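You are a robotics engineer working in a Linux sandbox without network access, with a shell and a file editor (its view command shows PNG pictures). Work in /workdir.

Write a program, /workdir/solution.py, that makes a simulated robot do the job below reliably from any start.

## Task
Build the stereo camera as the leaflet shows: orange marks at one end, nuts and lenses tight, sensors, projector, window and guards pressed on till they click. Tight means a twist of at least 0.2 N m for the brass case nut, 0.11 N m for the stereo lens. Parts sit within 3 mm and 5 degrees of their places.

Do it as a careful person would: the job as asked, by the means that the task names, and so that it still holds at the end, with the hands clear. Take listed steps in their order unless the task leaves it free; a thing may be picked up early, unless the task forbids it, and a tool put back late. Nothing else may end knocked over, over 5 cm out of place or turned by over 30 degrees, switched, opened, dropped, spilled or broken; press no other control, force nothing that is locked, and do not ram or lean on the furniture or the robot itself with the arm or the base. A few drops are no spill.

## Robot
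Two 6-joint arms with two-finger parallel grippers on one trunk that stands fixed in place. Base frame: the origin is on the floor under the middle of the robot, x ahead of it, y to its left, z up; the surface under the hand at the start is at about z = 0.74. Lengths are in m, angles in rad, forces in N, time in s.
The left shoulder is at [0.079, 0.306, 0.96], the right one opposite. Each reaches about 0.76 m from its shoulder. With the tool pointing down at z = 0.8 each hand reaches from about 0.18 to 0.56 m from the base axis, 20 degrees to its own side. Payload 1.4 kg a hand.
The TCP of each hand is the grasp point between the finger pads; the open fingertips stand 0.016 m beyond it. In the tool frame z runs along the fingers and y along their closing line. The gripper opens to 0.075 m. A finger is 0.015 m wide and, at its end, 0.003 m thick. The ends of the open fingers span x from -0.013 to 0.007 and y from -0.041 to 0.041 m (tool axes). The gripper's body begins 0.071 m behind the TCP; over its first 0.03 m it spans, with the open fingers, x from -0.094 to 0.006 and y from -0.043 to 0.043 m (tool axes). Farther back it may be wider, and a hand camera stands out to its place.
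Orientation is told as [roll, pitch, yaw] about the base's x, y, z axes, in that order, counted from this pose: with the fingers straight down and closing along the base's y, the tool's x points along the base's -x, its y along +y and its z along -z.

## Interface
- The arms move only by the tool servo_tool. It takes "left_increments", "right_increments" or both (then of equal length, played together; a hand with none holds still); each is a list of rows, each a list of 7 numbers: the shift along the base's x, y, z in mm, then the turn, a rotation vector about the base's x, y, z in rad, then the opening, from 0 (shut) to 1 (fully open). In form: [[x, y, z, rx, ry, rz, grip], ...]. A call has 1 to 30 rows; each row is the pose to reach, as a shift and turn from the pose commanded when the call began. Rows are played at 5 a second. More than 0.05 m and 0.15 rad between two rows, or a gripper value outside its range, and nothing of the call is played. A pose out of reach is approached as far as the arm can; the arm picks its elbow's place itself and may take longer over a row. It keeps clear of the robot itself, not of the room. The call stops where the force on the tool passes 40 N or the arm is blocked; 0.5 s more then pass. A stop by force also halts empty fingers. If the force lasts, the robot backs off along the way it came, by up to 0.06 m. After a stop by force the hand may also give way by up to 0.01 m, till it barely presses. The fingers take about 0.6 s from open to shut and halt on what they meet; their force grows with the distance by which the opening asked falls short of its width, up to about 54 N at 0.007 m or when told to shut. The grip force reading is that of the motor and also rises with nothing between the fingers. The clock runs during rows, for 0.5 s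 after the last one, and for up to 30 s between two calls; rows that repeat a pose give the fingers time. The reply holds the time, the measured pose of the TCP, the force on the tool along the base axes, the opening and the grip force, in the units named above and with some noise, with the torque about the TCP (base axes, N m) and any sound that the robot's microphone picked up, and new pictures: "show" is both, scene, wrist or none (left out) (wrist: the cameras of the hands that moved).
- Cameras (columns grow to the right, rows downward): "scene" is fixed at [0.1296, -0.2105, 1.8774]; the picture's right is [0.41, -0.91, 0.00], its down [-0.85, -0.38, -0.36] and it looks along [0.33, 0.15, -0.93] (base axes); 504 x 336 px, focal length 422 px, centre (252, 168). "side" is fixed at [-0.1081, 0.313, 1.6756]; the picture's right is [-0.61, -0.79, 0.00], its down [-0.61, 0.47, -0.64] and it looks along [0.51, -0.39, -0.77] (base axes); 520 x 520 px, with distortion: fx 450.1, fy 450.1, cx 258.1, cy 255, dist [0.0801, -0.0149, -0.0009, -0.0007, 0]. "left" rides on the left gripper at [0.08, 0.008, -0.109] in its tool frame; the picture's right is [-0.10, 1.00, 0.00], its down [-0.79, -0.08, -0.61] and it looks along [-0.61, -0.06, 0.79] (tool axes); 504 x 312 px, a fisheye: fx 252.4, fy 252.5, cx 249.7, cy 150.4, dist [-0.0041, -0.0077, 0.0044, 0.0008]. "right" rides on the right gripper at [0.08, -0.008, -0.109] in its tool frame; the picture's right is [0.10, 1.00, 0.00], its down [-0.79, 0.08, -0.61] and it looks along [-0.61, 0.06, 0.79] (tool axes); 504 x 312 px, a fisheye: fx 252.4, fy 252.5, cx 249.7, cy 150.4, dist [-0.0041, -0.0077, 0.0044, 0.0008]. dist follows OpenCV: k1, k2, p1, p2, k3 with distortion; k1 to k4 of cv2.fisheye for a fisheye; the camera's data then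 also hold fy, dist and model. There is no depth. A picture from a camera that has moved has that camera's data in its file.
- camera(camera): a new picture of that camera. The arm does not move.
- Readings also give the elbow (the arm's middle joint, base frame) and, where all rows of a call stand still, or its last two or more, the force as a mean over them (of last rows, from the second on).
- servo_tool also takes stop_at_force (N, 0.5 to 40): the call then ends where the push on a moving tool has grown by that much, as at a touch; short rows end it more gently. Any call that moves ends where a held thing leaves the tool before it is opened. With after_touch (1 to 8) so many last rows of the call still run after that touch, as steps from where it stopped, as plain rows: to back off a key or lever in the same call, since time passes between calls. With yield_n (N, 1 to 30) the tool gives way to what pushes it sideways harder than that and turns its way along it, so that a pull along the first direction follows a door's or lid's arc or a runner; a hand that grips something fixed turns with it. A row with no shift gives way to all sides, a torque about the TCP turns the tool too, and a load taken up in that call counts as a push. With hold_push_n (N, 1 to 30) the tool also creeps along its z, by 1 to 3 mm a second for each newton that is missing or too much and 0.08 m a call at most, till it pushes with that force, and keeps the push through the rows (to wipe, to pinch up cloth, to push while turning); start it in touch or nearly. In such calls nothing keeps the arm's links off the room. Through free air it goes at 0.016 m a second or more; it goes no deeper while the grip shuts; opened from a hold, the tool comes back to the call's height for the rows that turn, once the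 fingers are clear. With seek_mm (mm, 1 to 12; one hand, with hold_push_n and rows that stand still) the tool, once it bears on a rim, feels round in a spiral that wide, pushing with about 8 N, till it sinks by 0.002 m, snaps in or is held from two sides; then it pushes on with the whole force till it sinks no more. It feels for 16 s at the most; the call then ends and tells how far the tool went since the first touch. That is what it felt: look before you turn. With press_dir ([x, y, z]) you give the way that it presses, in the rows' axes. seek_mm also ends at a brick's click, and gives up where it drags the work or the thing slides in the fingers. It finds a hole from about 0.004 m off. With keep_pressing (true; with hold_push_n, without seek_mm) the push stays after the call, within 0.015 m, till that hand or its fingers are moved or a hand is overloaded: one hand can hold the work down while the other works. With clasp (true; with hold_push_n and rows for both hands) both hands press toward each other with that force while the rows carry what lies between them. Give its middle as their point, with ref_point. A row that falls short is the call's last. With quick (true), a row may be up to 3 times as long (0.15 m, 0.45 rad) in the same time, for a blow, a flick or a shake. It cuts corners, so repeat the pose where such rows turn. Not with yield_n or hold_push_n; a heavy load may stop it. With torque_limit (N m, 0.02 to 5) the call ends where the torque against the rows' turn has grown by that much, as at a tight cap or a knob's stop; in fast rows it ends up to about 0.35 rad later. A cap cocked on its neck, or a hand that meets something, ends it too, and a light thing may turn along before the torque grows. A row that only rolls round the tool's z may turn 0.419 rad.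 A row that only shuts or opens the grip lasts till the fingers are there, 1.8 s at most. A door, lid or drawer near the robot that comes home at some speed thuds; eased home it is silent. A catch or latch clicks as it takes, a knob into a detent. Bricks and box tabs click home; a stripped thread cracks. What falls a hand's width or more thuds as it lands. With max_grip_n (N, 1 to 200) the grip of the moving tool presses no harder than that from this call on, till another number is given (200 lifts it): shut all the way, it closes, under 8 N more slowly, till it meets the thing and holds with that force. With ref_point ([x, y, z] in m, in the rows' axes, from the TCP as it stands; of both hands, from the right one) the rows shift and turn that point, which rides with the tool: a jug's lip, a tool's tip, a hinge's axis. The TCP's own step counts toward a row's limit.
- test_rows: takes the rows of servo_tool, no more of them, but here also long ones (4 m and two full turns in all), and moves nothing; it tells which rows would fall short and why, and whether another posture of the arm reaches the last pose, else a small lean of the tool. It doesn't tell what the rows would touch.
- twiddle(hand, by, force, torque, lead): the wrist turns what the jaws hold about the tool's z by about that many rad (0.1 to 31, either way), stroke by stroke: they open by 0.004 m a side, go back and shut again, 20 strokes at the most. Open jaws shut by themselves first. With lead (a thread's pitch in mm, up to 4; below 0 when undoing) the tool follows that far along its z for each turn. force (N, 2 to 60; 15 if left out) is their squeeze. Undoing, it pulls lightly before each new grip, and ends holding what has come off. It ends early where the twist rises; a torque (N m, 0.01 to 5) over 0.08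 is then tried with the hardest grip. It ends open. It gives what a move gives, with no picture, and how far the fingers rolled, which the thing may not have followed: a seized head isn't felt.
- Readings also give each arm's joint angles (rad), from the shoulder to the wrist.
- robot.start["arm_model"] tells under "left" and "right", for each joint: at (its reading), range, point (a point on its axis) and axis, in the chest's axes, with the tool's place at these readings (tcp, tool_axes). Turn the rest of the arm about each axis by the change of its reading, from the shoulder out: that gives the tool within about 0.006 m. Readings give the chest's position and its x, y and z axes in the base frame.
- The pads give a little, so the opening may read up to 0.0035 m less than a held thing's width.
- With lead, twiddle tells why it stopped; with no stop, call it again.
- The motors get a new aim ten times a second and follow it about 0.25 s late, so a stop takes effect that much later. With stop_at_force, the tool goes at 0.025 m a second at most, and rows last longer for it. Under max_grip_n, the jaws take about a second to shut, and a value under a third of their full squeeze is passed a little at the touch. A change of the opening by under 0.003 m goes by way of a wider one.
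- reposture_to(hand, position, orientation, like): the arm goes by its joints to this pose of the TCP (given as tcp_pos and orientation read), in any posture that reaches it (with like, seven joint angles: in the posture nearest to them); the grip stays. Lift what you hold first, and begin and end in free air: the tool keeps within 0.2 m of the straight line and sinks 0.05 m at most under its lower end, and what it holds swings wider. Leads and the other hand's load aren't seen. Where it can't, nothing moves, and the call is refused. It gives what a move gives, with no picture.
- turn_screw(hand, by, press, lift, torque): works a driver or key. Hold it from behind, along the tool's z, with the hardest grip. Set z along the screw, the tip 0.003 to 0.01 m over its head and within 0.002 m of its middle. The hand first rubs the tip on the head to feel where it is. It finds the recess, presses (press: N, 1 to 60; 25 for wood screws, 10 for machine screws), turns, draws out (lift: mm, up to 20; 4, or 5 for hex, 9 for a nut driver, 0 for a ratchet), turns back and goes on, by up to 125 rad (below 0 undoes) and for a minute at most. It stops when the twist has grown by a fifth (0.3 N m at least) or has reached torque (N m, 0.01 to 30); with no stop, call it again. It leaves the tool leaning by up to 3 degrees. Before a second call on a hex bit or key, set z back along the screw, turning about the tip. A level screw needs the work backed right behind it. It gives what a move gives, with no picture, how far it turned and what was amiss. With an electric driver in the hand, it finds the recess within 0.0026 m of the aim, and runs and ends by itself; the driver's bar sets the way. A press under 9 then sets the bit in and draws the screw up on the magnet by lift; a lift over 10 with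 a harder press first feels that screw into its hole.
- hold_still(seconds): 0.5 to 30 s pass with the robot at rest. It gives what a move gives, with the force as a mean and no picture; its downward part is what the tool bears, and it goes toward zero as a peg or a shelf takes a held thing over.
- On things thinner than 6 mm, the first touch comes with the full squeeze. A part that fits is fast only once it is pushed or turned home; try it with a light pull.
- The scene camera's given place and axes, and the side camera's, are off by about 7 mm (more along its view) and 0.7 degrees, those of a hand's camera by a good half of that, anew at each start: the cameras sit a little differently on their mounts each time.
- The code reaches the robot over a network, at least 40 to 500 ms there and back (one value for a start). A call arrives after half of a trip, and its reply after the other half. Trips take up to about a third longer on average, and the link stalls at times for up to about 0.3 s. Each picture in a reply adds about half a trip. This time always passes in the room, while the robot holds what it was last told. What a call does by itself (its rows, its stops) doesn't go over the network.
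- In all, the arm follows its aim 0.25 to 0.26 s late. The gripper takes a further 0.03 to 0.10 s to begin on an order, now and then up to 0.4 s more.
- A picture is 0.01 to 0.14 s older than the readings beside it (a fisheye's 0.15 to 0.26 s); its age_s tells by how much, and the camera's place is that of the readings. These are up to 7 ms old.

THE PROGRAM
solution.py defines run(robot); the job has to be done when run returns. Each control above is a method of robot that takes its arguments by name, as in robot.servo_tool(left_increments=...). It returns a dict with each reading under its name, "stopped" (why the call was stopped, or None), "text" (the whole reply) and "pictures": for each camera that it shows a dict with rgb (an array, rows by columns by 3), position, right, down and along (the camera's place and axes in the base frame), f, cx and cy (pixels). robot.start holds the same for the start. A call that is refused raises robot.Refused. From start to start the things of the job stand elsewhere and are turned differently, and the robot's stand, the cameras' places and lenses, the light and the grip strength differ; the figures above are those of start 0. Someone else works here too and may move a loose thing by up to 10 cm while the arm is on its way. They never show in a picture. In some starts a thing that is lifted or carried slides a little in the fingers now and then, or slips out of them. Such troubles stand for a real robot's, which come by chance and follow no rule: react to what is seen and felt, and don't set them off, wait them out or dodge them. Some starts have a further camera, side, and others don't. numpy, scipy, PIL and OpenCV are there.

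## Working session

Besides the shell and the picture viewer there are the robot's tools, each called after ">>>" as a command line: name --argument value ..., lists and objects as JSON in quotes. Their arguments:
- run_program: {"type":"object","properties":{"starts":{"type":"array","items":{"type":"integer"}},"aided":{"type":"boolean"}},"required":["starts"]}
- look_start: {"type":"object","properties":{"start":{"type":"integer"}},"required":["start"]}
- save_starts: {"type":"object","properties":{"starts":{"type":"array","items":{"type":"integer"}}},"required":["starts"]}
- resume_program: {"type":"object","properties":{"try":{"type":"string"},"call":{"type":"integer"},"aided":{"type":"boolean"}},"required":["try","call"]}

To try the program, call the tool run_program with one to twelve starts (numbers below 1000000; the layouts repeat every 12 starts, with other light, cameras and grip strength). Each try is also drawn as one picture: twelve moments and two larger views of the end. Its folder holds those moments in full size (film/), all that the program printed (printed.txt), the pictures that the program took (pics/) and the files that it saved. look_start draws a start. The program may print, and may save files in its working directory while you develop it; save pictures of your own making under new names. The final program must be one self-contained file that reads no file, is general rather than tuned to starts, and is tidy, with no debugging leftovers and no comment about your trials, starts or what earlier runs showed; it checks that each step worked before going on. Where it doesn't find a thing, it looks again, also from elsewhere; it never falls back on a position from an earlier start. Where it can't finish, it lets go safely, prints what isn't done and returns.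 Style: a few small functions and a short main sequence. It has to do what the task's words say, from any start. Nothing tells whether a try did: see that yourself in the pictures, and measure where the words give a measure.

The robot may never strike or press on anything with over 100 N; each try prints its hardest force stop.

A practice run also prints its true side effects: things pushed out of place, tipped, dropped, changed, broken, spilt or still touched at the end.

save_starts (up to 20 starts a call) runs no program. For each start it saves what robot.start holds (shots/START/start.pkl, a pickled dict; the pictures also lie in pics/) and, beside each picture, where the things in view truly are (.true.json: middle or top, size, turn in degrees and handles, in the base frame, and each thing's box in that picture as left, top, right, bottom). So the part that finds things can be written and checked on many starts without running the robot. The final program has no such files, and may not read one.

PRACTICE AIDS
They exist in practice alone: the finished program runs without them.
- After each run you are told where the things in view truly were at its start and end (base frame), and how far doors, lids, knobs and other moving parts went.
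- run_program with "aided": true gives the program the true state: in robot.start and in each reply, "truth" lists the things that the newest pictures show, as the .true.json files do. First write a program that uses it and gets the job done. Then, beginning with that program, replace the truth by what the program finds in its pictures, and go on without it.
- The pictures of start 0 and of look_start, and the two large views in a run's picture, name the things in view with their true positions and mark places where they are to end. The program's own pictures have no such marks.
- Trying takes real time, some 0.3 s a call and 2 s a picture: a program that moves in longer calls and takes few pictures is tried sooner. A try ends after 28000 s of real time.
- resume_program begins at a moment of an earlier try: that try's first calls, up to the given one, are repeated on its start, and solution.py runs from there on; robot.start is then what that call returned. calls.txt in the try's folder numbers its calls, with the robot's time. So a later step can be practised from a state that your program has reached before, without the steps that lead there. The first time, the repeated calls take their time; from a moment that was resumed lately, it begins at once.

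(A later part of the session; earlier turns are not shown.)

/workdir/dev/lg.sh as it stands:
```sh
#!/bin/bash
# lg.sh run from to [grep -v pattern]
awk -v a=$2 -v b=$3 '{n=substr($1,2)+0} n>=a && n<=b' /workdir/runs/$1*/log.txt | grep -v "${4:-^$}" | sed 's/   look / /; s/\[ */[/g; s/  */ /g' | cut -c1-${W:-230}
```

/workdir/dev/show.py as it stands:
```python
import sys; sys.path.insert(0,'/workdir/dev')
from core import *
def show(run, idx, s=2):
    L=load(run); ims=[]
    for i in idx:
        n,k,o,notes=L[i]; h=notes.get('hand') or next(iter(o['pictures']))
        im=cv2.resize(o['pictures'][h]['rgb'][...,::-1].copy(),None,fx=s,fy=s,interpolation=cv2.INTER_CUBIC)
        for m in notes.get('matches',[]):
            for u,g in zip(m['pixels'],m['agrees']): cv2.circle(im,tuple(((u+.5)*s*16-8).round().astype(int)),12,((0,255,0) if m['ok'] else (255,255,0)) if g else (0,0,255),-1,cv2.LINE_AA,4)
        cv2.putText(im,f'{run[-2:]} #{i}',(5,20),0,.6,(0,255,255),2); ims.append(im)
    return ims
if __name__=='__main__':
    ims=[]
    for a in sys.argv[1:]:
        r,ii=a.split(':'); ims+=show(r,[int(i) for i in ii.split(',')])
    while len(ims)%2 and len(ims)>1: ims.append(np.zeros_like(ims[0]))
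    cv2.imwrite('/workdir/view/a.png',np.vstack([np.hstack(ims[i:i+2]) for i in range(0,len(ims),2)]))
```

>>> run_program --starts '[84,85,86,87,88,89,90,91,92,93,94,95]' --aided true

```text
start 84: the program ran to its end; ended at 1575 s after 668 calls; force stops 0; side effects: none; picture: runs/025_start84/film.png
truly, at the start (base frame, m): main circuit board middle [0.634, 0.242, 0.749], turned -1.0 degrees; white spacer middle [0.34, -0.154, 0.75], turned 134.0 degrees; white spacer middle [0.417, 0.153, 0.75], turned -113.0 degrees; camera shell middle [0.618, -0.437, 0.759], turned 75.0 degrees; image sensor middle [0.411, 0.037, 0.748], turned 41.0 degrees; image sensor middle [0.554, 0.083, 0.748], turned -38.0 degrees; pattern projector middle [0.341, 0.195, 0.75], turned 105.0 degrees; projector window middle [0.402, -0.128, 0.748], turned 25.0 degrees; brass case nut middle [0.341, 0.033, 0.747], turned 69.0 degrees; stereo lens middle [0.367, -0.316, 0.76], turned -112.0 degrees; lens guard middle [0.475, -0.303, 0.764], turned 128.0 degrees; brass case nut middle [0.463, 0.311, 0.747], turned -45.0 degrees; stereo lens middle [0.341, -0.409, 0.76], turned -41.0 degrees; lens guard middle [0.461, -0.445, 0.764], turned 92.0 degrees; camera back plate middle [0.475, -0.12, 0.773], turned -90.0 degrees
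truly, at the end (base frame, m): main circuit board middle [0.474, -0.12, 0.766], turned -90.0 degrees; white spacer middle [0.474, -0.004, 0.769], turned 156.0 degrees; white spacer middle [0.474, -0.236, 0.769], turned -158.0 degrees; camera shell middle [0.475, -0.121, 0.773], turned -90.0 degrees; image sensor middle [0.474, -0.058, 0.767], turned 90.0 degrees; image sensor middle [0.474, -0.182, 0.767], turned -92.0 degrees; pattern projector middle [0.474, -0.12, 0.768], turned 89.0 degrees; projector window middle [0.475, -0.121, 0.788], turned 21.0 degrees; brass case nut middle [0.474, -0.236, 0.791], turned 5.0 degrees; stereo lens middle [0.475, -0.059, 0.807], turned -69.0 degrees; lens guard middle [0.475, -0.059, 0.808], turned 153.0 degrees; brass case nut middle [0.474, -0.004, 0.791], turned -109.0 degrees; stereo lens middle [0.474, -0.183, 0.807], turned -4.0 degrees; lens guard middle [0.474, -0.183, 0.808], turned 134.0 degrees; camera back plate middle [0.474, -0.12, 0.773], turned -90.0 degrees
found@120s all boa:l > boa:r+h sen:l+c sen:r--+c pro:r-+c spa:l+h spa:r+h she:r > she:r+x nut:l+h T38.0 T0.3 nut:r-+h T39.3 T0.1 len:r+h T18.9 T0.1 len:r+h T18.8 T0.0 win:r+c gua:r++c gua:r++c | 1575s, wall 2038, cpu 116

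start 85: the program ran to its end; ended at 1439 s after 608 calls; force stops 0; side effects: none; picture: runs/025_start85/film.png
truly, at the start (base frame, m): main circuit board middle [0.639, 0.336, 0.749], turned -90.0 degrees; white spacer middle [0.412, 0.359, 0.75], turned -33.0 degrees; white spacer middle [0.566, 0.374, 0.75], turned 35.0 degrees; camera shell middle [0.665, -0.266, 0.759], turned 174.0 degrees; image sensor middle [0.403, 0.229, 0.748], turned -143.0 degrees; image sensor middle [0.409, 0.42, 0.748], turned -122.0 degrees; pattern projector middle [0.515, 0.467, 0.75], turned -67.0 degrees; projector window middle [0.377, -0.128, 0.748], turned -16.0 degrees; brass case nut middle [0.458, 0.337, 0.747], turned -83.0 degrees; stereo lens middle [0.389, -0.204, 0.76], turned 120.0 degrees; lens guard middle [0.513, -0.18, 0.764], turned 81.0 degrees; brass case nut middle [0.342, 0.459, 0.747], turned -96.0 degrees; stereo lens middle [0.352, -0.378, 0.76], turned 114.0 degrees; lens guard middle [0.465, -0.35, 0.764], turned -87.0 degrees; camera back plate middle [0.525, 0.08, 0.773], turned -90.0 degrees
truly, at the end (base frame, m): main circuit board middle [0.524, 0.08, 0.766], turned -90.0 degrees; white spacer middle [0.524, -0.036, 0.769], turned -69.0 degrees; white spacer middle [0.524, 0.196, 0.769], turned 15.0 degrees; camera shell middle [0.524, 0.08, 0.773], turned -90.0 degrees; image sensor middle [0.524, 0.142, 0.767], turned -88.0 degrees; image sensor middle [0.524, 0.018, 0.767], turned -177.0 degrees; pattern projector middle [0.524, 0.08, 0.768], turned -179.0 degrees; projector window middle [0.524, 0.08, 0.788], turned 20.0 degrees; brass case nut middle [0.524, 0.196, 0.791], turned -119.0 degrees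; stereo lens middle [0.524, 0.142, 0.807], turned 162.0 degrees; lens guard middle [0.524, 0.142, 0.808], turned 119.0 degrees; brass case nut middle [0.524, -0.036, 0.791], turned 166.0 degrees; stereo lens middle [0.524, 0.018, 0.807], turned 162.0 degrees; lens guard middle [0.524, 0.018, 0.808], turned -36.0 degrees
found@93s all <#22 the board is no longer where it lay> boa:l+h sen:l+c sen:l+c pro:l+c spa:l+h spa:l+h she:r+h nut:l+h T38.0 T0.1 nut:l+h T38.1 T0.2 len:l+h T18.9 T0.1 len:r+h T19.0 T0.0 win:l+c gua:r++c gua:r++c | 1439s, wall 1779, cpu 89

start 86: the program ran to its end; ended at 1395 s after 579 calls; force stops 0; side effects: none; picture: runs/025_start86/film.png
truly, at the start (base frame, m): main circuit board middle [0.53, 0.014, 0.749], turned -88.0 degrees; white spacer middle [0.492, -0.148, 0.75], turned 49.0 degrees; white spacer middle [0.323, -0.032, 0.75], turned 9.0 degrees; camera shell middle [0.516, -0.408, 0.759], turned 63.0 degrees; image sensor middle [0.299, 0.037, 0.748], turned -78.0 degrees; image sensor middle [0.366, 0.131, 0.748], turned -13.0 degrees; pattern projector middle [0.37, 0.278, 0.75], turned 87.0 degrees; projector window middle [0.356, -0.359, 0.748], turned -89.0 degrees; brass case nut middle [0.217, 0.027, 0.747], turned 3.0 degrees; stereo lens middle [0.264, -0.452, 0.76], turned 134.0 degrees; lens guard middle [0.369, -0.433, 0.764], turned -58.0 degrees; brass case nut middle [0.219, 0.089, 0.747], turned 2.0 degrees; stereo lens middle [0.292, -0.548, 0.76], turned 68.0 degrees; lens guard middle [0.359, -0.539, 0.764], turned 82.0 degrees; camera back plate middle [0.425, -0.12, 0.773], turned -90.0 degrees
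truly, at the end (base frame, m): main circuit board middle [0.425, -0.12, 0.766], turned -90.0 degrees; white spacer middle [0.424, -0.005, 0.769], turned 87.0 degrees; white spacer middle [0.426, -0.237, 0.769], turned -22.0 degrees; camera shell middle [0.425, -0.121, 0.773], turned -90.0 degrees; image sensor middle [0.425, -0.058, 0.767], turned -88.0 degrees; image sensor middle [0.425, -0.182, 0.767], turned -92.0 degrees; pattern projector middle [0.425, -0.12, 0.768], turned 1.0 degrees; projector window middle [0.425, -0.121, 0.788], turned -48.0 degrees; brass case nut middle [0.425, -0.237, 0.791], turned -86.0 degrees; stereo lens middle [0.425, -0.059, 0.807], turned -138.0 degrees; lens guard middle [0.425, -0.059, 0.808], turned 0.0 degrees; brass case nut middle [0.425, -0.005, 0.791], turned 12.0 degrees; stereo lens middle [0.425, -0.183, 0.807], turned 122.0 degrees; lens guard middle [0.425, -0.183, 0.808], turned 141.0 degrees; camera back plate middle [0.425, -0.121, 0.773], turned -90.0 degrees
found@157s all boa:r+h sen:r+c sen:r+c pro:l+c spa:r+h spa:r+h she:r+h nut:l+h T38.1 T0.1 nut:r+h T38.0 T0.2 len:r+h T18.8 T0.0 len:r+h T18.9 T0.0 win:r+c gua:r++c gua:r++c | 1395s, wall 1655, cpu 96

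start 87: the program ran to its end; ended at 1726 s after 803 calls; force stops 0; side effects: none; picture: runs/025_start87/film.png
truly, at the start (base frame, m): main circuit board middle [0.574, 0.387, 0.749], turned 156.0 degrees; white spacer middle [0.532, 0.075, 0.75], turned 84.0 degrees; white spacer middle [0.416, -0.107, 0.75], turned 35.0 degrees; camera shell middle [0.647, -0.18, 0.759], turned 92.0 degrees; image sensor middle [0.393, 0.136, 0.748], turned 74.0 degrees; image sensor middle [0.306, 0.177, 0.748], turned 127.0 degrees; pattern projector middle [0.358, 0.288, 0.75], turned 127.0 degrees; projector window middle [0.29, -0.189, 0.748], turned -59.0 degrees; brass case nut middle [0.265, 0.233, 0.747], turned 116.0 degrees; stereo lens middle [0.413, -0.208, 0.76], turned -176.0 degrees; lens guard middle [0.473, -0.314, 0.764], turned -140.0 degrees; brass case nut middle [0.407, 0.343, 0.747], turned -173.0 degrees; stereo lens middle [0.401, -0.509, 0.76], turned -95.0 degrees; lens guard middle [0.31, -0.409, 0.764], turned 45.0 degrees; camera back plate middle [0.475, -0.02, 0.773], turned -90.0 degrees
truly, at the end (base frame, m): main circuit board middle [0.475, -0.02, 0.766], turned -90.0 degrees; white spacer middle [0.475, 0.096, 0.769], turned 52.0 degrees; white spacer middle [0.475, -0.136, 0.769], turned 47.0 degrees; camera shell middle [0.475, -0.02, 0.773], turned -90.0 degrees; image sensor middle [0.475, -0.082, 0.767], turned 0.0 degrees; image sensor middle [0.475, 0.042, 0.767], turned 178.0 degrees; pattern projector middle [0.475, -0.02, 0.768], turned 92.0 degrees; projector window middle [0.475, -0.02, 0.788], turned -63.0 degrees; brass case nut middle [0.475, -0.136, 0.791], turned 32.0 degrees;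 stereo lens middle [0.475, 0.042, 0.807], turned -146.0 degrees; lens guard middle [0.475, 0.042, 0.808], turned -94.0 degrees; brass case nut middle [0.475, 0.096, 0.791], turned 114.0 degrees; stereo lens middle [0.475, -0.082, 0.807], turned -30.0 degrees; lens guard middle [0.475, -0.082, 0.808], turned 95.0 degrees
found@96s all boa:l > boa:l+h sen:l+c <#81 the sensor is no longer where it lay> sen:l+c pro:l-----+c spa:l+h spa:r+h she:r > she:r+h nut:l+h T38.1 T0.1 nut:r+h T38.3 T0.1 len:r+h T18.9 T0.1 len:r--+h T18.8 T0.0 win:l+x+x <#711 the window doesn't go onto its seat> > win:r+c gua:r++c gua:r++c | 1726s, wall 2174, cpu 142

start 88: the program ran to its end; ended at 1881 s after 701 calls; force stops 0; side effects: none; picture: runs/025_start88/film.png
truly, at the start (base frame, m): main circuit board middle [0.695, 0.331, 0.749], turned 85.0 degrees; white spacer middle [0.368, 0.073, 0.75], turned -157.0 degrees; white spacer middle [0.536, 0.309, 0.75], turned 9.0 degrees; camera shell middle [0.462, -0.411, 0.759], turned -7.0 degrees; image sensor middle [0.447, 0.316, 0.748], turned 16.0 degrees; image sensor middle [0.485, 0.369, 0.748], turned -175.0 degrees; pattern projector middle [0.416, 0.45, 0.75], turned 175.0 degrees; projector window middle [0.379, -0.065, 0.748], turned 27.0 degrees; brass case nut middle [0.384, 0.279, 0.747], turned -17.0 degrees; stereo lens middle [0.351, -0.184, 0.76], turned 136.0 degrees; lens guard middle [0.547, -0.16, 0.764], turned -29.0 degrees; brass case nut middle [0.333, 0.297, 0.747], turned -94.0 degrees; stereo lens middle [0.328, -0.249, 0.76], turned -134.0 degrees; lens guard middle [0.454, -0.161, 0.764], turned 148.0 degrees; camera back plate middle [0.525, 0.03, 0.773], turned -90.0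 degrees
truly, at the end (base frame, m): main circuit board middle [0.524, 0.03, 0.766], turned -90.0 degrees; white spacer middle [0.524, -0.086, 0.769], turned 177.0 degrees; white spacer middle [0.524, 0.146, 0.769], turned -15.0 degrees; camera shell middle [0.524, 0.03, 0.773], turned -90.0 degrees; image sensor middle [0.524, -0.032, 0.767], turned 1.0 degrees; image sensor middle [0.524, 0.092, 0.767], turned 178.0 degrees; pattern projector middle [0.524, 0.03, 0.768], turned 91.0 degrees; projector window middle [0.524, 0.03, 0.788], turned 47.0 degrees; brass case nut middle [0.524, -0.086, 0.791], turned -80.0 degrees; stereo lens middle [0.524, 0.092, 0.807], turned 176.0 degrees; lens guard middle [0.524, -0.032, 0.808], turned -19.0 degrees; brass case nut middle [0.524, 0.146, 0.791], turned -142.0 degrees; stereo lens middle [0.524, -0.032, 0.807], turned -113.0 degrees; lens guard middle [0.524, 0.092, 0.808], turned 172.0 degrees
found@95s all boa:l > boa:l+h sen:l+c sen:l+c pro:l--+c spa:l+h spa:r+h she:r > she:l+h nut:l+h T38.1 T0.1 nut:l+h T38.1 T0.1 len:l+h T18.8 T0.1 len:r #521!stopped in row 10 (right hand)/None <#521 the lens slipped out of the fingers> len:r+h T18.9 T0.0 win:l+c gua:l+-+c gua:r++c | 1881s, wall 2136, cpu 144

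start 89: the program ran to its end; ended at 1605 s after 694 calls; force stops 0; side effects: none; picture: runs/025_start89/film.png
truly, at the start (base frame, m): main circuit board middle [0.652, 0.217, 0.749], turned 97.0 degrees; white spacer middle [0.461, -0.006, 0.75], turned 87.0 degrees; white spacer middle [0.452, -0.047, 0.75], turned -50.0 degrees; camera shell middle [0.631, -0.223, 0.759], turned 105.0 degrees; image sensor middle [0.418, 0.327, 0.748], turned 128.0 degrees; image sensor middle [0.379, 0.217, 0.748], turned 165.0 degrees; pattern projector middle [0.548, 0.415, 0.75], turned -28.0 degrees; projector window middle [0.37, -0.152, 0.748], turned -153.0 degrees; brass case nut middle [0.456, 0.224, 0.747], turned -141.0 degrees; stereo lens middle [0.401, -0.229, 0.76], turned -113.0 degrees; lens guard middle [0.468, -0.229, 0.764], turned -98.0 degrees; brass case nut middle [0.406, 0.374, 0.747], turned -180.0 degrees; stereo lens middle [0.359, -0.284, 0.76], turned -62.0 degrees; lens guard middle [0.457, -0.315, 0.764], turned -106.0 degrees; camera back plate middle [0.525, 0.03, 0.773], turned -90.0 degrees
truly, at the end (base frame, m): main circuit board middle [0.525, 0.03, 0.766], turned -90.0 degrees; white spacer middle [0.525, 0.146, 0.769], turned 73.0 degrees; white spacer middle [0.525, -0.086, 0.769], turned -70.0 degrees; camera shell middle [0.525, 0.03, 0.773], turned -90.0 degrees; image sensor middle [0.525, -0.032, 0.767], turned 90.0 degrees; image sensor middle [0.525, 0.092, 0.767], turned -179.0 degrees; pattern projector middle [0.525, 0.03, 0.768], turned -91.0 degrees; projector window middle [0.525, 0.03, 0.788], turned -135.0 degrees; brass case nut middle [0.525, 0.146, 0.791], turned -175.0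 degrees; stereo lens middle [0.525, -0.032, 0.807], turned -92.0 degrees; lens guard middle [0.525, 0.092, 0.808], turned -61.0 degrees; brass case nut middle [0.524, -0.086, 0.791], turned 100.0 degrees; stereo lens middle [0.525, 0.092, 0.807], turned -19.0 degrees; lens guard middle [0.525, -0.032, 0.808], turned -72.0 degrees
found@93s all boa:l > boa:l+h sen:l+c sen:l+c pro:l---+c spa:l+h spa:r+h she:r > she:r+h nut:l+h T38.0 T0.1 nut:l+h T38.0 T0.3 len:r+h T18.8 T0.1 len:r+h T18.8 T0.1 win:l+c gua:r++c gua:r++c | 1605s, wall 1969, cpu 108

start 90: the program ran to its end; ended at 1493 s after 594 calls; force stops 0; side effects: none; picture: runs/025_start90/film.png
truly, at the start (base frame, m): main circuit board middle [0.609, 0.273, 0.749], turned -91.0 degrees; white spacer middle [0.433, 0.07, 0.75], turned -177.0 degrees; white spacer middle [0.461, 0.233, 0.75], turned 150.0 degrees; camera shell middle [0.57, -0.307, 0.759], turned 89.0 degrees; image sensor middle [0.457, 0.184, 0.748], turned -108.0 degrees; image sensor middle [0.476, 0.388, 0.748], turned -155.0 degrees; pattern projector middle [0.51, 0.457, 0.75], turned 84.0 degrees; projector window middle [0.373, -0.139, 0.748], turned -110.0 degrees; brass case nut middle [0.468, 0.121, 0.747], turned 92.0 degrees; stereo lens middle [0.394, -0.383, 0.76], turned 174.0 degrees; lens guard middle [0.423, -0.288, 0.764], turned -117.0 degrees; brass case nut middle [0.326, 0.282, 0.747], turned -26.0 degrees; stereo lens middle [0.339, -0.366, 0.76], turned 137.0 degrees; lens guard middle [0.467, -0.39, 0.764], turned -82.0 degrees; camera back plate middle [0.525, -0.02, 0.773], turned -90.0 degrees
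truly, at the end (base frame, m): main circuit board middle [0.524, -0.02, 0.766], turned -90.0 degrees; white spacer middle [0.525, 0.096, 0.769], turned -170.0 degrees; white spacer middle [0.524, -0.137, 0.769], turned 114.0 degrees; camera shell middle [0.524, -0.021, 0.773], turned -90.0 degrees; image sensor middle [0.524, -0.082, 0.767], turned 178.0 degrees; image sensor middle [0.525, 0.042, 0.767], turned 180.0 degrees; pattern projector middle [0.524, -0.02, 0.768], turned -1.0 degrees; projector window middle [0.524, -0.021, 0.788], turned -110.0 degrees; brass case nut middle [0.524, 0.095, 0.791], turned 50.0 degrees; stereo lens middle [0.524, 0.041, 0.807], turned -129.0 degrees; lens guard middle [0.524, 0.041, 0.808], turned -77.0 degrees; brass case nut middle [0.524, -0.137, 0.791], turned -96.0 degrees; stereo lens middle [0.524, -0.083, 0.807], turned 175.0 degrees; lens guard middle [0.524, -0.083, 0.808], turned -37.0 degrees
found@94s all boa:l+h sen:l+c sen:r+c pro:l+c spa:l+h spa:l+h she:r+h nut:l+h T38.1 T0.1 nut:r+h T38.1 T0.1 len:r+h T18.8 T0.0 len:r+h T18.9 T0.1 win:r+c gua:r++c gua:r++c | 1492s, wall 1735, cpu 82

start 91: the program ran to its end; ended at 1670 s after 384 calls; force stops 0; side effects: none; picture: runs/025_start91/film.png
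truly, at the start (base frame, m): main circuit board middle [0.691, 0.04, 0.749], turned -104.0 degrees; white spacer middle [0.385, 0.367, 0.75], turned -57.0 degrees; white spacer middle [0.425, 0.143, 0.75], turned 144.0 degrees; camera shell middle [0.712, -0.324, 0.759], turned -82.0 degrees; image sensor middle [0.544, 0.205, 0.748], turned -127.0 degrees; image sensor middle [0.554, 0.34, 0.748], turned -131.0 degrees; pattern projector middle [0.504, 0.286, 0.75], turned 74.0 degrees; projector window middle [0.379, -0.06, 0.748], turned -11.0 degrees; brass case nut middle [0.413, 0.308, 0.747], turned -98.0 degrees; stereo lens middle [0.491, -0.204, 0.76], turned -171.0 degrees; lens guard middle [0.593, -0.261, 0.764], turned 129.0 degrees; brass case nut middle [0.535, 0.482, 0.747], turned 10.0 degrees; stereo lens middle [0.418, -0.227, 0.76], turned -24.0 degrees; lens guard middle [0.473, -0.321, 0.764], turned -97.0 degrees; camera back plate middle [0.575, 0.03, 0.773], turned -90.0 degrees
truly, at the end (base frame, m): main circuit board middle [0.574, 0.031, 0.766], turned -90.0 degrees; white spacer middle [0.574, 0.146, 0.769], turned -96.0 degrees; white spacer middle [0.575, -0.086, 0.769], turned -96.0 degrees; camera shell middle [0.712, -0.324, 0.759], turned -82.0 degrees; image sensor middle [0.574, -0.031, 0.767], turned -87.0 degrees; image sensor middle [0.574, 0.093, 0.767], turned -178.0 degrees; pattern projector middle [0.574, 0.031, 0.768], turned -2.0 degrees; projector window middle [0.379, -0.06, 0.748], turned -11.0 degrees; brass case nut middle [0.413, 0.308, 0.747], turned -98.0 degrees; stereo lens middle [0.491, -0.204, 0.76], turned -171.0 degrees; lens guard middle [0.593, -0.261, 0.764], turned 129.0 degrees; brass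 case nut middle [0.535, 0.482, 0.747], turned 10.0 degrees; stereo lens middle [0.418, -0.227, 0.76], turned -24.0 degrees; lens guard middle [0.473, -0.321, 0.764], turned -97.0 degrees
Stopped, as no shell is to be seen. Not fitted: shell, nut, nut, lens, lens, window, guard, guard.
found@218s {'shell': 0, 'lens': 0, 'window': 2, 'guard': 0} boa:l+h sen:l+c sen:l+c pro:l+c spa:l+h <#150 the spacer is no longer where it lay> <#155 the spacer is no longer where it lay> <#168 the fingers didn't close on the spacer> spa:l+h <#223 no shell is to be seen> <#255 no shell is to be seen> <#287 no shell is to be seen> <#319 no shell is to be seen> <#351 no shell is to be seen> <#383 no shell is to be seen> | 1670s, wall 1760, cpu 550

start 92: the program ran to its end; ended at 1848 s after 777 calls; force stops 0; side effects: none; picture: runs/025_start92/film.png
truly, at the start (base frame, m): main circuit board middle [0.575, 0.051, 0.749], turned 83.0 degrees; white spacer middle [0.638, -0.064, 0.75], turned 101.0 degrees; white spacer middle [0.356, -0.027, 0.75], turned 99.0 degrees; camera shell middle [0.53, -0.454, 0.759], turned 180.0 degrees; image sensor middle [0.466, 0.099, 0.748], turned 138.0 degrees; image sensor middle [0.353, 0.122, 0.748], turned 55.0 degrees; pattern projector middle [0.554, 0.348, 0.75], turned -131.0 degrees; projector window middle [0.382, -0.194, 0.748], turned -17.0 degrees; brass case nut middle [0.413, 0.093, 0.747], turned 78.0 degrees; stereo lens middle [0.357, -0.372, 0.76], turned -158.0 degrees; lens guard middle [0.618, -0.382, 0.764], turned 6.0 degrees; brass case nut middle [0.376, 0.306, 0.747], turned -87.0 degrees; stereo lens middle [0.327, -0.498, 0.76], turned 43.0 degrees; lens guard middle [0.48, -0.529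, 0.764], turned -124.0 degrees; camera back plate middle [0.475, -0.12, 0.773], turned -90.0 degrees
truly, at the end (base frame, m): main circuit board middle [0.474, -0.121, 0.766], turned -90.0 degrees; white spacer middle [0.474, -0.237, 0.769], turned 69.0 degrees; white spacer middle [0.475, -0.005, 0.769], turned 113.0 degrees; camera shell middle [0.474, -0.121, 0.773], turned -90.0 degrees; image sensor middle [0.474, -0.183, 0.767], turned 87.0 degrees; image sensor middle [0.474, -0.059, 0.767], turned -3.0 degrees; pattern projector middle [0.474, -0.121, 0.768], turned -177.0 degrees; projector window middle [0.474, -0.121, 0.788], turned -13.0 degrees; brass case nut middle [0.475, -0.004, 0.791], turned 35.0 degrees; stereo lens middle [0.474, -0.059, 0.807], turned -112.0 degrees; lens guard middle [0.474, -0.059, 0.808], turned 53.0 degrees; brass case nut middle [0.474, -0.236, 0.791], turned -175.0 degrees; stereo lens middle [0.474, -0.183, 0.807], turned 93.0 degrees; lens guard middle [0.474, -0.183, 0.808], turned -73.0 degrees; camera back plate middle [0.475, -0.12, 0.773], turned -90.0 degrees
found@227s {'guard': 1} boa:l > boa:r+h sen:r+c sen:r+c pro:l------+c spa:l+h spa:r+h she:r+h nut:l+h T38.0 T0.2 nut:l > nut:r+h T38.1 T0.1 len:r+h T18.9 T0.1 len:r+h T18.9 T0.0 win:r+c gua:r++c gua:r++c | 1848s, wall 2210, cpu 161

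start 93: the program ran to its end; ended at 1926 s after 770 calls; force stops 0; side effects: none; picture: runs/025_start93/film.png
truly, at the start (base frame, m): main circuit board middle [0.529, 0.176, 0.749], turned -92.0 degrees; white spacer middle [0.718, 0.231, 0.75], turned 1.0 degrees; camera shell middle [0.596, -0.375, 0.759], turned -104.0 degrees; image sensor middle [0.32, -0.021, 0.748], turned -87.0 degrees; image sensor middle [0.389, 0.2, 0.748], turned 63.0 degrees; pattern projector middle [0.35, 0.296, 0.75], turned 40.0 degrees; projector window middle [0.364, -0.283, 0.748], turned -118.0 degrees; brass case nut middle [0.301, 0.223, 0.747], turned 110.0 degrees; stereo lens middle [0.409, -0.335, 0.76], turned -11.0 degrees; lens guard middle [0.472, -0.297, 0.764], turned 127.0 degrees; brass case nut middle [0.34, 0.138, 0.747], turned -137.0 degrees; stereo lens middle [0.288, -0.543, 0.76], turned 29.0 degrees; lens guard middle [0.358, -0.472, 0.764], turned -84.0 degrees; camera back plate middle [0.475, -0.12, 0.773], turned -90.0 degrees
truly, at the end (base frame, m): main circuit board middle [0.475, -0.12, 0.766], turned -90.0 degrees; white spacer middle [0.475, -0.236, 0.769], turned -49.0 degrees; camera shell middle [0.474, -0.121, 0.773], turned -90.0 degrees; image sensor middle [0.474, -0.058, 0.767], turned -90.0 degrees; image sensor middle [0.475, -0.182, 0.767], turned 1.0 degrees; pattern projector middle [0.475, -0.12, 0.768], turned 3.0 degrees; projector window middle [0.474, -0.121, 0.788], turned -104.0 degrees; brass case nut middle [0.475, -0.236, 0.791], turned 37.0 degrees; stereo lens middle [0.474, -0.059, 0.807], turned 33.0 degrees; lens guard middle [0.474, -0.059, 0.808], turned 100.0 degrees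; brass case nut middle [0.475, -0.004, 0.791], turned -177.0 degrees; stereo lens middle [0.474, -0.183, 0.807], turned 73.0 degrees; lens guard middle [0.474, -0.183, 0.808], turned -27.0 degrees; camera back plate middle [0.475, -0.12, 0.773], turned -90.0 degrees
found@156s all boa:l+h sen:r+c sen:r-+c pro:l------- <#258 the projector doesn't go onto its seat> > pro:r+c spa:r+h spa:l+h she:r > she:r+h nut:l+h T38.0 T0.1 nut:r+h T38.1 T0.1 len:r+h T18.8 T0.0 len:r+h T19.1 T0.0 win:r+c gua:r++c gua:r++c | 1926s, wall 2293, cpu 141

start 94: the program ran to its end; ended at 1445 s after 634 calls; force stops 0; side effects: none; picture: runs/025_start94/film.png
truly, at the start (base frame, m): main circuit board middle [0.642, 0.101, 0.749], turned 87.0 degrees; white spacer middle [0.35, -0.154, 0.75], turned -154.0 degrees; white spacer middle [0.365, 0.101, 0.75], turned -142.0 degrees; camera shell middle [0.582, -0.367, 0.759], turned -97.0 degrees; image sensor middle [0.457, 0.141, 0.748], turned 155.0 degrees; image sensor middle [0.415, 0.305, 0.748], turned -74.0 degrees; pattern projector middle [0.551, 0.436, 0.75], turned 101.0 degrees; projector window middle [0.361, -0.354, 0.748], turned -80.0 degrees; brass case nut middle [0.273, 0.159, 0.747], turned -142.0 degrees; stereo lens middle [0.336, -0.28, 0.76], turned -7.0 degrees; lens guard middle [0.437, -0.257, 0.764], turned -135.0 degrees; brass case nut middle [0.348, 0.39, 0.747], turned -30.0 degrees; stereo lens middle [0.271, -0.456, 0.76], turned 121.0 degrees; lens guard middle [0.392, -0.44, 0.764], turned 73.0 degrees; camera back plate middle [0.475, -0.07, 0.773], turned -90.0 degrees
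truly, at the end (base frame, m): main circuit board middle [0.475, -0.07, 0.766], turned -90.0 degrees; white spacer middle [0.475, 0.045, 0.769], turned -130.0 degrees; white spacer middle [0.474, -0.187, 0.769], turned -177.0 degrees; camera shell middle [0.475, -0.07, 0.773], turned -90.0 degrees; image sensor middle [0.475, -0.008, 0.767], turned 178.0 degrees; image sensor middle [0.474, -0.132, 0.767], turned -180.0 degrees; pattern projector middle [0.475, -0.07, 0.768], turned 0.0 degrees; projector window middle [0.475, -0.07, 0.788], turned -30.0 degrees; brass case nut middle [0.476, 0.046, 0.791], turned -167.0 degrees; stereo lens middle [0.474, -0.132, 0.807], turned 6.0 degrees; lens guard middle [0.474, -0.132, 0.808], turned -119.0 degrees; brass case nut middle [0.474, -0.186, 0.791], turned -127.0 degrees; stereo lens middle [0.475, -0.008, 0.807], turned -147.0 degrees; lens guard middle [0.475, -0.008, 0.808], turned 124.0 degrees; camera back plate middle [0.475, -0.07, 0.773], turned -90.0 degrees
found@83s all boa:l > boa:l+h sen:l+c sen:l+c pro:l--+c spa:l+h spa:r+h she:r > she:r+h nut:l+h T38.0 T0.1 nut:l+h T38.2 T0.1 len:r+h T19.0 T0.1 len:r+h T18.9 T0.0 win:r+c gua:r++c gua:r++c | 1445s, wall 1758, cpu 101

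start 95: the program ran to its end; ended at 1584 s after 696 calls; force stops 0; side effects: none; picture: runs/025_start95/film.png
truly, at the start (base frame, m): main circuit board middle [0.702, 0.372, 0.749], turned -148.0 degrees; white spacer middle [0.595, 0.042, 0.75], turned -149.0 degrees; white spacer middle [0.47, 0.086, 0.75], turned 19.0 degrees; camera shell middle [0.696, -0.298, 0.759], turned 93.0 degrees; image sensor middle [0.43, 0.114, 0.748], turned -83.0 degrees; image sensor middle [0.538, 0.28, 0.748], turned 52.0 degrees; pattern projector middle [0.466, 0.363, 0.75], turned 19.0 degrees; projector window middle [0.452, -0.225, 0.748], turned -65.0 degrees; brass case nut middle [0.364, 0.195, 0.747], turned 55.0 degrees; stereo lens middle [0.384, -0.288, 0.76], turned -70.0 degrees; lens guard middle [0.59, -0.144, 0.764], turned 7.0 degrees; brass case nut middle [0.357, 0.398, 0.747], turned 44.0 degrees; stereo lens middle [0.452, -0.284, 0.76], turned 30.0 degrees; lens guard middle [0.535, -0.35, 0.764], turned 41.0 degrees; camera back plate middle [0.525, 0.03, 0.773], turned -90.0 degrees
truly, at the end (base frame, m): main circuit board middle [0.525, 0.031, 0.766], turned -90.0 degrees; white spacer middle [0.525, -0.086, 0.769], turned 176.0 degrees; white spacer middle [0.525, 0.146, 0.769], turned 1.0 degrees; camera shell middle [0.524, 0.03, 0.773], turned -90.0 degrees; image sensor middle [0.525, -0.031, 0.767], turned -92.0 degrees; image sensor middle [0.525, 0.093, 0.767], turned 90.0 degrees; pattern projector middle [0.525, 0.031, 0.768], turned -1.0 degrees; projector window middle [0.524, 0.03, 0.788], turned -36.0 degrees; brass case nut middle [0.525, 0.146, 0.791], turned -7.0 degrees; stereo lens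 middle [0.524, -0.032, 0.807], turned -37.0 degrees; lens guard middle [0.525, 0.092, 0.808], turned 20.0 degrees; brass case nut middle [0.525, -0.086, 0.791], turned -42.0 degrees; stereo lens middle [0.525, 0.092, 0.807], turned 78.0 degrees; lens guard middle [0.524, -0.032, 0.808], turned 92.0 degrees
found@126s all boa:l > boa:l+h sen:l-+c <#94 the sensor is no longer where it lay> sen:r+c pro:l-+c spa:l+h spa:l+h she:r > she:r+h nut:l+h T38.1 T0.7 T0.1 nut:l+h T38.1 T0.1 len:r+h T18.9 T0.1 len:r+h T18.8 T0.1 win:r+c gua:r++c gua:r++c | 1584s, wall 1923, cpu 119
```

```bash
cd /workdir; W=200 dev/lg.sh 025_start91 0 45 | sed 's/ lag\[[^]]*\] F\[[^]]*\] Mz[-0-9.]*//' | cut -c1-190
```

```text
#0 0s calibrate right True 0.97
#1 2s calibrate left True 0.97
#3 9s scan_long l(0.498 0.201 0.953 y-23 t12) w75.0 
#3 9s admit plate B[0.0 0.0 0.0 y0.0 t0.0]T[0 0 6 y0 t0] [0.571, 0.028] q0.76 s0.96
#3 9s admit board B[-9.5 115.8 0.0 y-14.1 t0.0]T[-10 116 0 y-14 t0] [0.684, 0.035] q0.67 s0.96
#4 14s scan_long l(0.509 0.089 0.934 y-10 t15) w75.0 pla98/663 boa98/228
#5 17s scan_long l(0.452 0.128 0.887 y-35 t17) w75.0 pla95/499 boa99/232
#6 21s scan_long l(0.543 0.063 0.862 y-11 t23) w75.0 pla97/695 boa99/252
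#8 29s scan_long r(0.516 -0.029 0.943 y11 t22) w75.0 pla!23/144 boa!44/134 pla!23/151 boa!44/136
#9 35s scan_long r(0.469 -0.064 0.910 y34 t21) w75.0 pla64/318 boa96/264
#10 39s scan_long r(0.534 -0.007 0.862 y12 t23) w75.0 pla!24/169 boa!22/56 pla!25/171 boa!24/61
#12 49s scan_long l(0.502 0.202 0.952 y-22 t12) w75.0 pla96/619 boa97/236
#12 49s admit window B[89.8 -196.2 -0.0 y92.2 t0.0]T[90 -196 0 y79 t0] [0.365, -0.061] q0.87 s0.93
#12 49s admit sensor B[-310.7 -20.5 -0.0 y139.1 t0.0]T[-310 -21 0 y-41 t0] [0.555, 0.333] q0.86 s1.00
#12 49s admit sensor B[-175.3 -30.4 -0.0 y143.4 t0.0]T[-175 -31 0 y-37 t0] [0.54, 0.198] q0.86 s0.95
#13 57s scan_long l(0.451 0.142 0.921 y69 t-8) w75.0 pla98/395 boa98/297 sen100/66 sen98/98
#13 57s admit projector B[-256.9 -71.5 -0.0 y94.3 t0.0]T[-256 -71 0 y164 t0] [0.502, 0.281] q0.85 s1.00
#13 57s admit spacer B[-112.7 -150.0 -0.0 y91.9 t0.0]T[-113 -150 0 y-126 t0] [0.418, 0.139] q0.67 s1.00
#14 63s scan_long l(0.399 0.296 0.948 y0 t-0) w75.0 pla95/346 boa100/66 pro100/139 win86/67 sen100/76 sen100/48 spa90/76
#14 63s admit nut B[-278.2 -162.3 -0.0 y91.7 t0.0]T[-278 -162 0 y-8 t0] [0.41, 0.304] q0.78 s1.00
#14 63s admit nut B[-453.2 -40.1 -0.0 y91.7 t0.0]T[-452 -40 0 y100 t0] [0.538, 0.476] q0.60 s1.00
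#14 63s admit spacer B[-337.3 -190.2 -0.0 y91.7 t0.0]T[-337 -190 0 y33 t0] [0.384, 0.364] q0.51 s1.00
#15 69s scan_long l(0.401 0.399 0.947 y-69 t-8) w75.0 pla100/67 pro99/136 sen100/27 sen97/60 nut100/90 nut98/88 spa92/68 spa84/63
#17 80s scan_long r(0.507 -0.204 0.958 y20 t14) w75.0 pla!25/150 boa!33/29 sen67/30 spa!13/9
#17 80s admit window B[61.4 -96.9 0.0 y93.4 t0.0]T? [0.457, -0.036] q0.86 s0.73
#17 80s forget spacer B[-112.8 -150.4 0.0 y93.7 t0.0]T[-113 -150 0 y-126 t0] scan
#18 89s scan_long r(0.463 -0.135 0.923 y-68 t-11) w75.0 pla!15/54 boa!22/57 win!50/7 pla!27/100 boa!23/61 win94/29
#19 99s scan_long r(0.391 -0.299 0.948 y1 t0) w75.0 pla!7/44 boa!23/23 win!5/3 win!28/20 pla!20/98 boa!45/56 win!6/4 win!15/11
#19 99s admit window B[85.8 -91.3 0.0 y92.6 t0.0]T? [0.468, -0.061] q0.85 s0.76
#19 99s forget window B[66.6 -99.8 0.0 y102.8 t0.0]T? scan
#19 99s forget window B[89.9 -196.4 0.0 y96.0 t0.0]T[90 -196 0 y79 t0] scan
#20 107s scan_long r(0.401 -0.399 0.948 y69 t-9) w75.0 
#22 117s scan_long l(0.250 0.302 0.951 y-0 t-8) w75.0 pla99/70 pro93/129 win68/47 sen100/32 sen89/34 nut62/56 spa96/81
#23 122s scan_long l(0.397 0.297 0.950 y46 t-0) w75.0 pla97/422 boa99/260 pro100/138 sen100/76 sen90/72 nut100/80 nut100/94 spa92/74
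#24 126s scan_long l(0.500 0.304 0.951 y46 t11) w75.0 pla99/70 boa98/227 pro100/73 sen100/98 nut100/83
#25 130s scan_long l(0.500 0.398 0.978 y46 t17) w75.0 boa100/114 sen100/53 nut100/92
#27 137s scan_long r(0.254 -0.304 0.949 y-1 t-7) w75.0 pla!23/53 pla!25/56
#28 144s scan_long r(0.397 -0.295 0.949 y-45 t-0) w75.0 pla!25/80 boa!31/36 win!26/21 pla!22/66 boa!33/31 win!38/31
#28 144s admit window B[107.5 -84.4 0.0 y92.1 t0.0]T? [0.474, -0.084] q0.84 s0.72
#29 150s scan_long r(0.503 -0.305 0.952 y-46 t12) w75.0 boa!26/36 boa!28/38
#30 154s scan_long r(0.499 -0.392 0.975 y-46 t16) w75.0 
#32 162s scan_long l(0.453 0.073 0.922 y69 t-17) w75.0 pla98/485 boa97/194 pro100/44 win!32/23 sen97/103
#32 162s admit spacer B[-113.1 -149.9 0.0 y92.2 t0.0]T[-113 -150 0 y-126 t0] [0.417, 0.139] q0.64 s0.92
#34 173s scan_long l(0.501 0.139 0.953 y-69 t18) w75.0 pla93/519 boa96/288 win!39/31 win!43/36
#34 173s admit window B[89.8 -196.5 0.0 y92.3 t0.0]T[90 -196 0 y79 t0] [0.363, -0.062] q0.87 s0.97
#34 173s forget window B[107.5 -84.4 0.0 y92.1 t0.0]T? scan
#35 177s scan_long l(0.500 0.296 0.949 y-46 t12) w75.0 pla99/311 boa99/263 pro100/125 win!0/0 win99/85 sen100/112 sen97/89 spa90/78
#36 182s scan_long l(0.451 0.398 0.918 y-68 t-8) w75.0 pla100/36 pro100/139 sen98/39 sen97/60 nut99/92 nut99/85 spa92/71
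#38 192s scan_long r(0.457 -0.075 0.920 y-69 t-17) w75.0 pla!26/101 boa!16/46 win!18/11 win!5/2 pla!31/97 boa!21/64 win!20/10 win!31/11
#38 192s forget window B[89.7 -196.4 0.0 y92.3 t0.0]T[90 -196 0 y79 t0] scan
#40 205s scan_long r(0.501 -0.140 0.954 y69 t18) w75.0 pla!13/81 boa!18/39 win!0/0 sen!39/17 spa!21/15 pla!23/142 boa!20/45 win!0/0 sen!43/19 spa!21/15
#40 205s admit window B[61.6 -119.3 0.0 y92.3 t0.0]T[90 -196 0 y79 t0] [0.441, -0.036] q0.88 s0.75
#41 212s scan_long r(0.494 -0.297 0.949 y47 t10) w75.0 pla!32/98 boa!25/57 win!17/14 win87/65
#42 218s scan_long r(0.452 -0.396 0.918 y68 t-8) w75.0 
#42 218s found@218s {'shell': 0, 'lens': 0, 'window': 2, 'guard': 0}
#42 218s PICK board B[-9.8 115.9 0.0 y-14.3 t0.0]T[-10 116 0 y-14 t0] left merit 0.29 grip x30
#44 232s scan_long l(0.664 0.004 0.821 y-16 t49) w31.2 board B[-9.8 115.9 0.0 y-14.3 t0.0]T[-10 116 0 y-14 t0] pla97/70 boa96/273
#45 234s straddle l(0.663 0.002 0.792 y-16 t49) w31.2 board B[-9.8 115.8 0.0 y-14.3 t0.0]T[-10 116 0 y-14 t0] pla99/99 boa92/306
```

```bash
cd /workdir; python dev/show.py 025_start91:8,9,10,17
```

```text
(no output)
```

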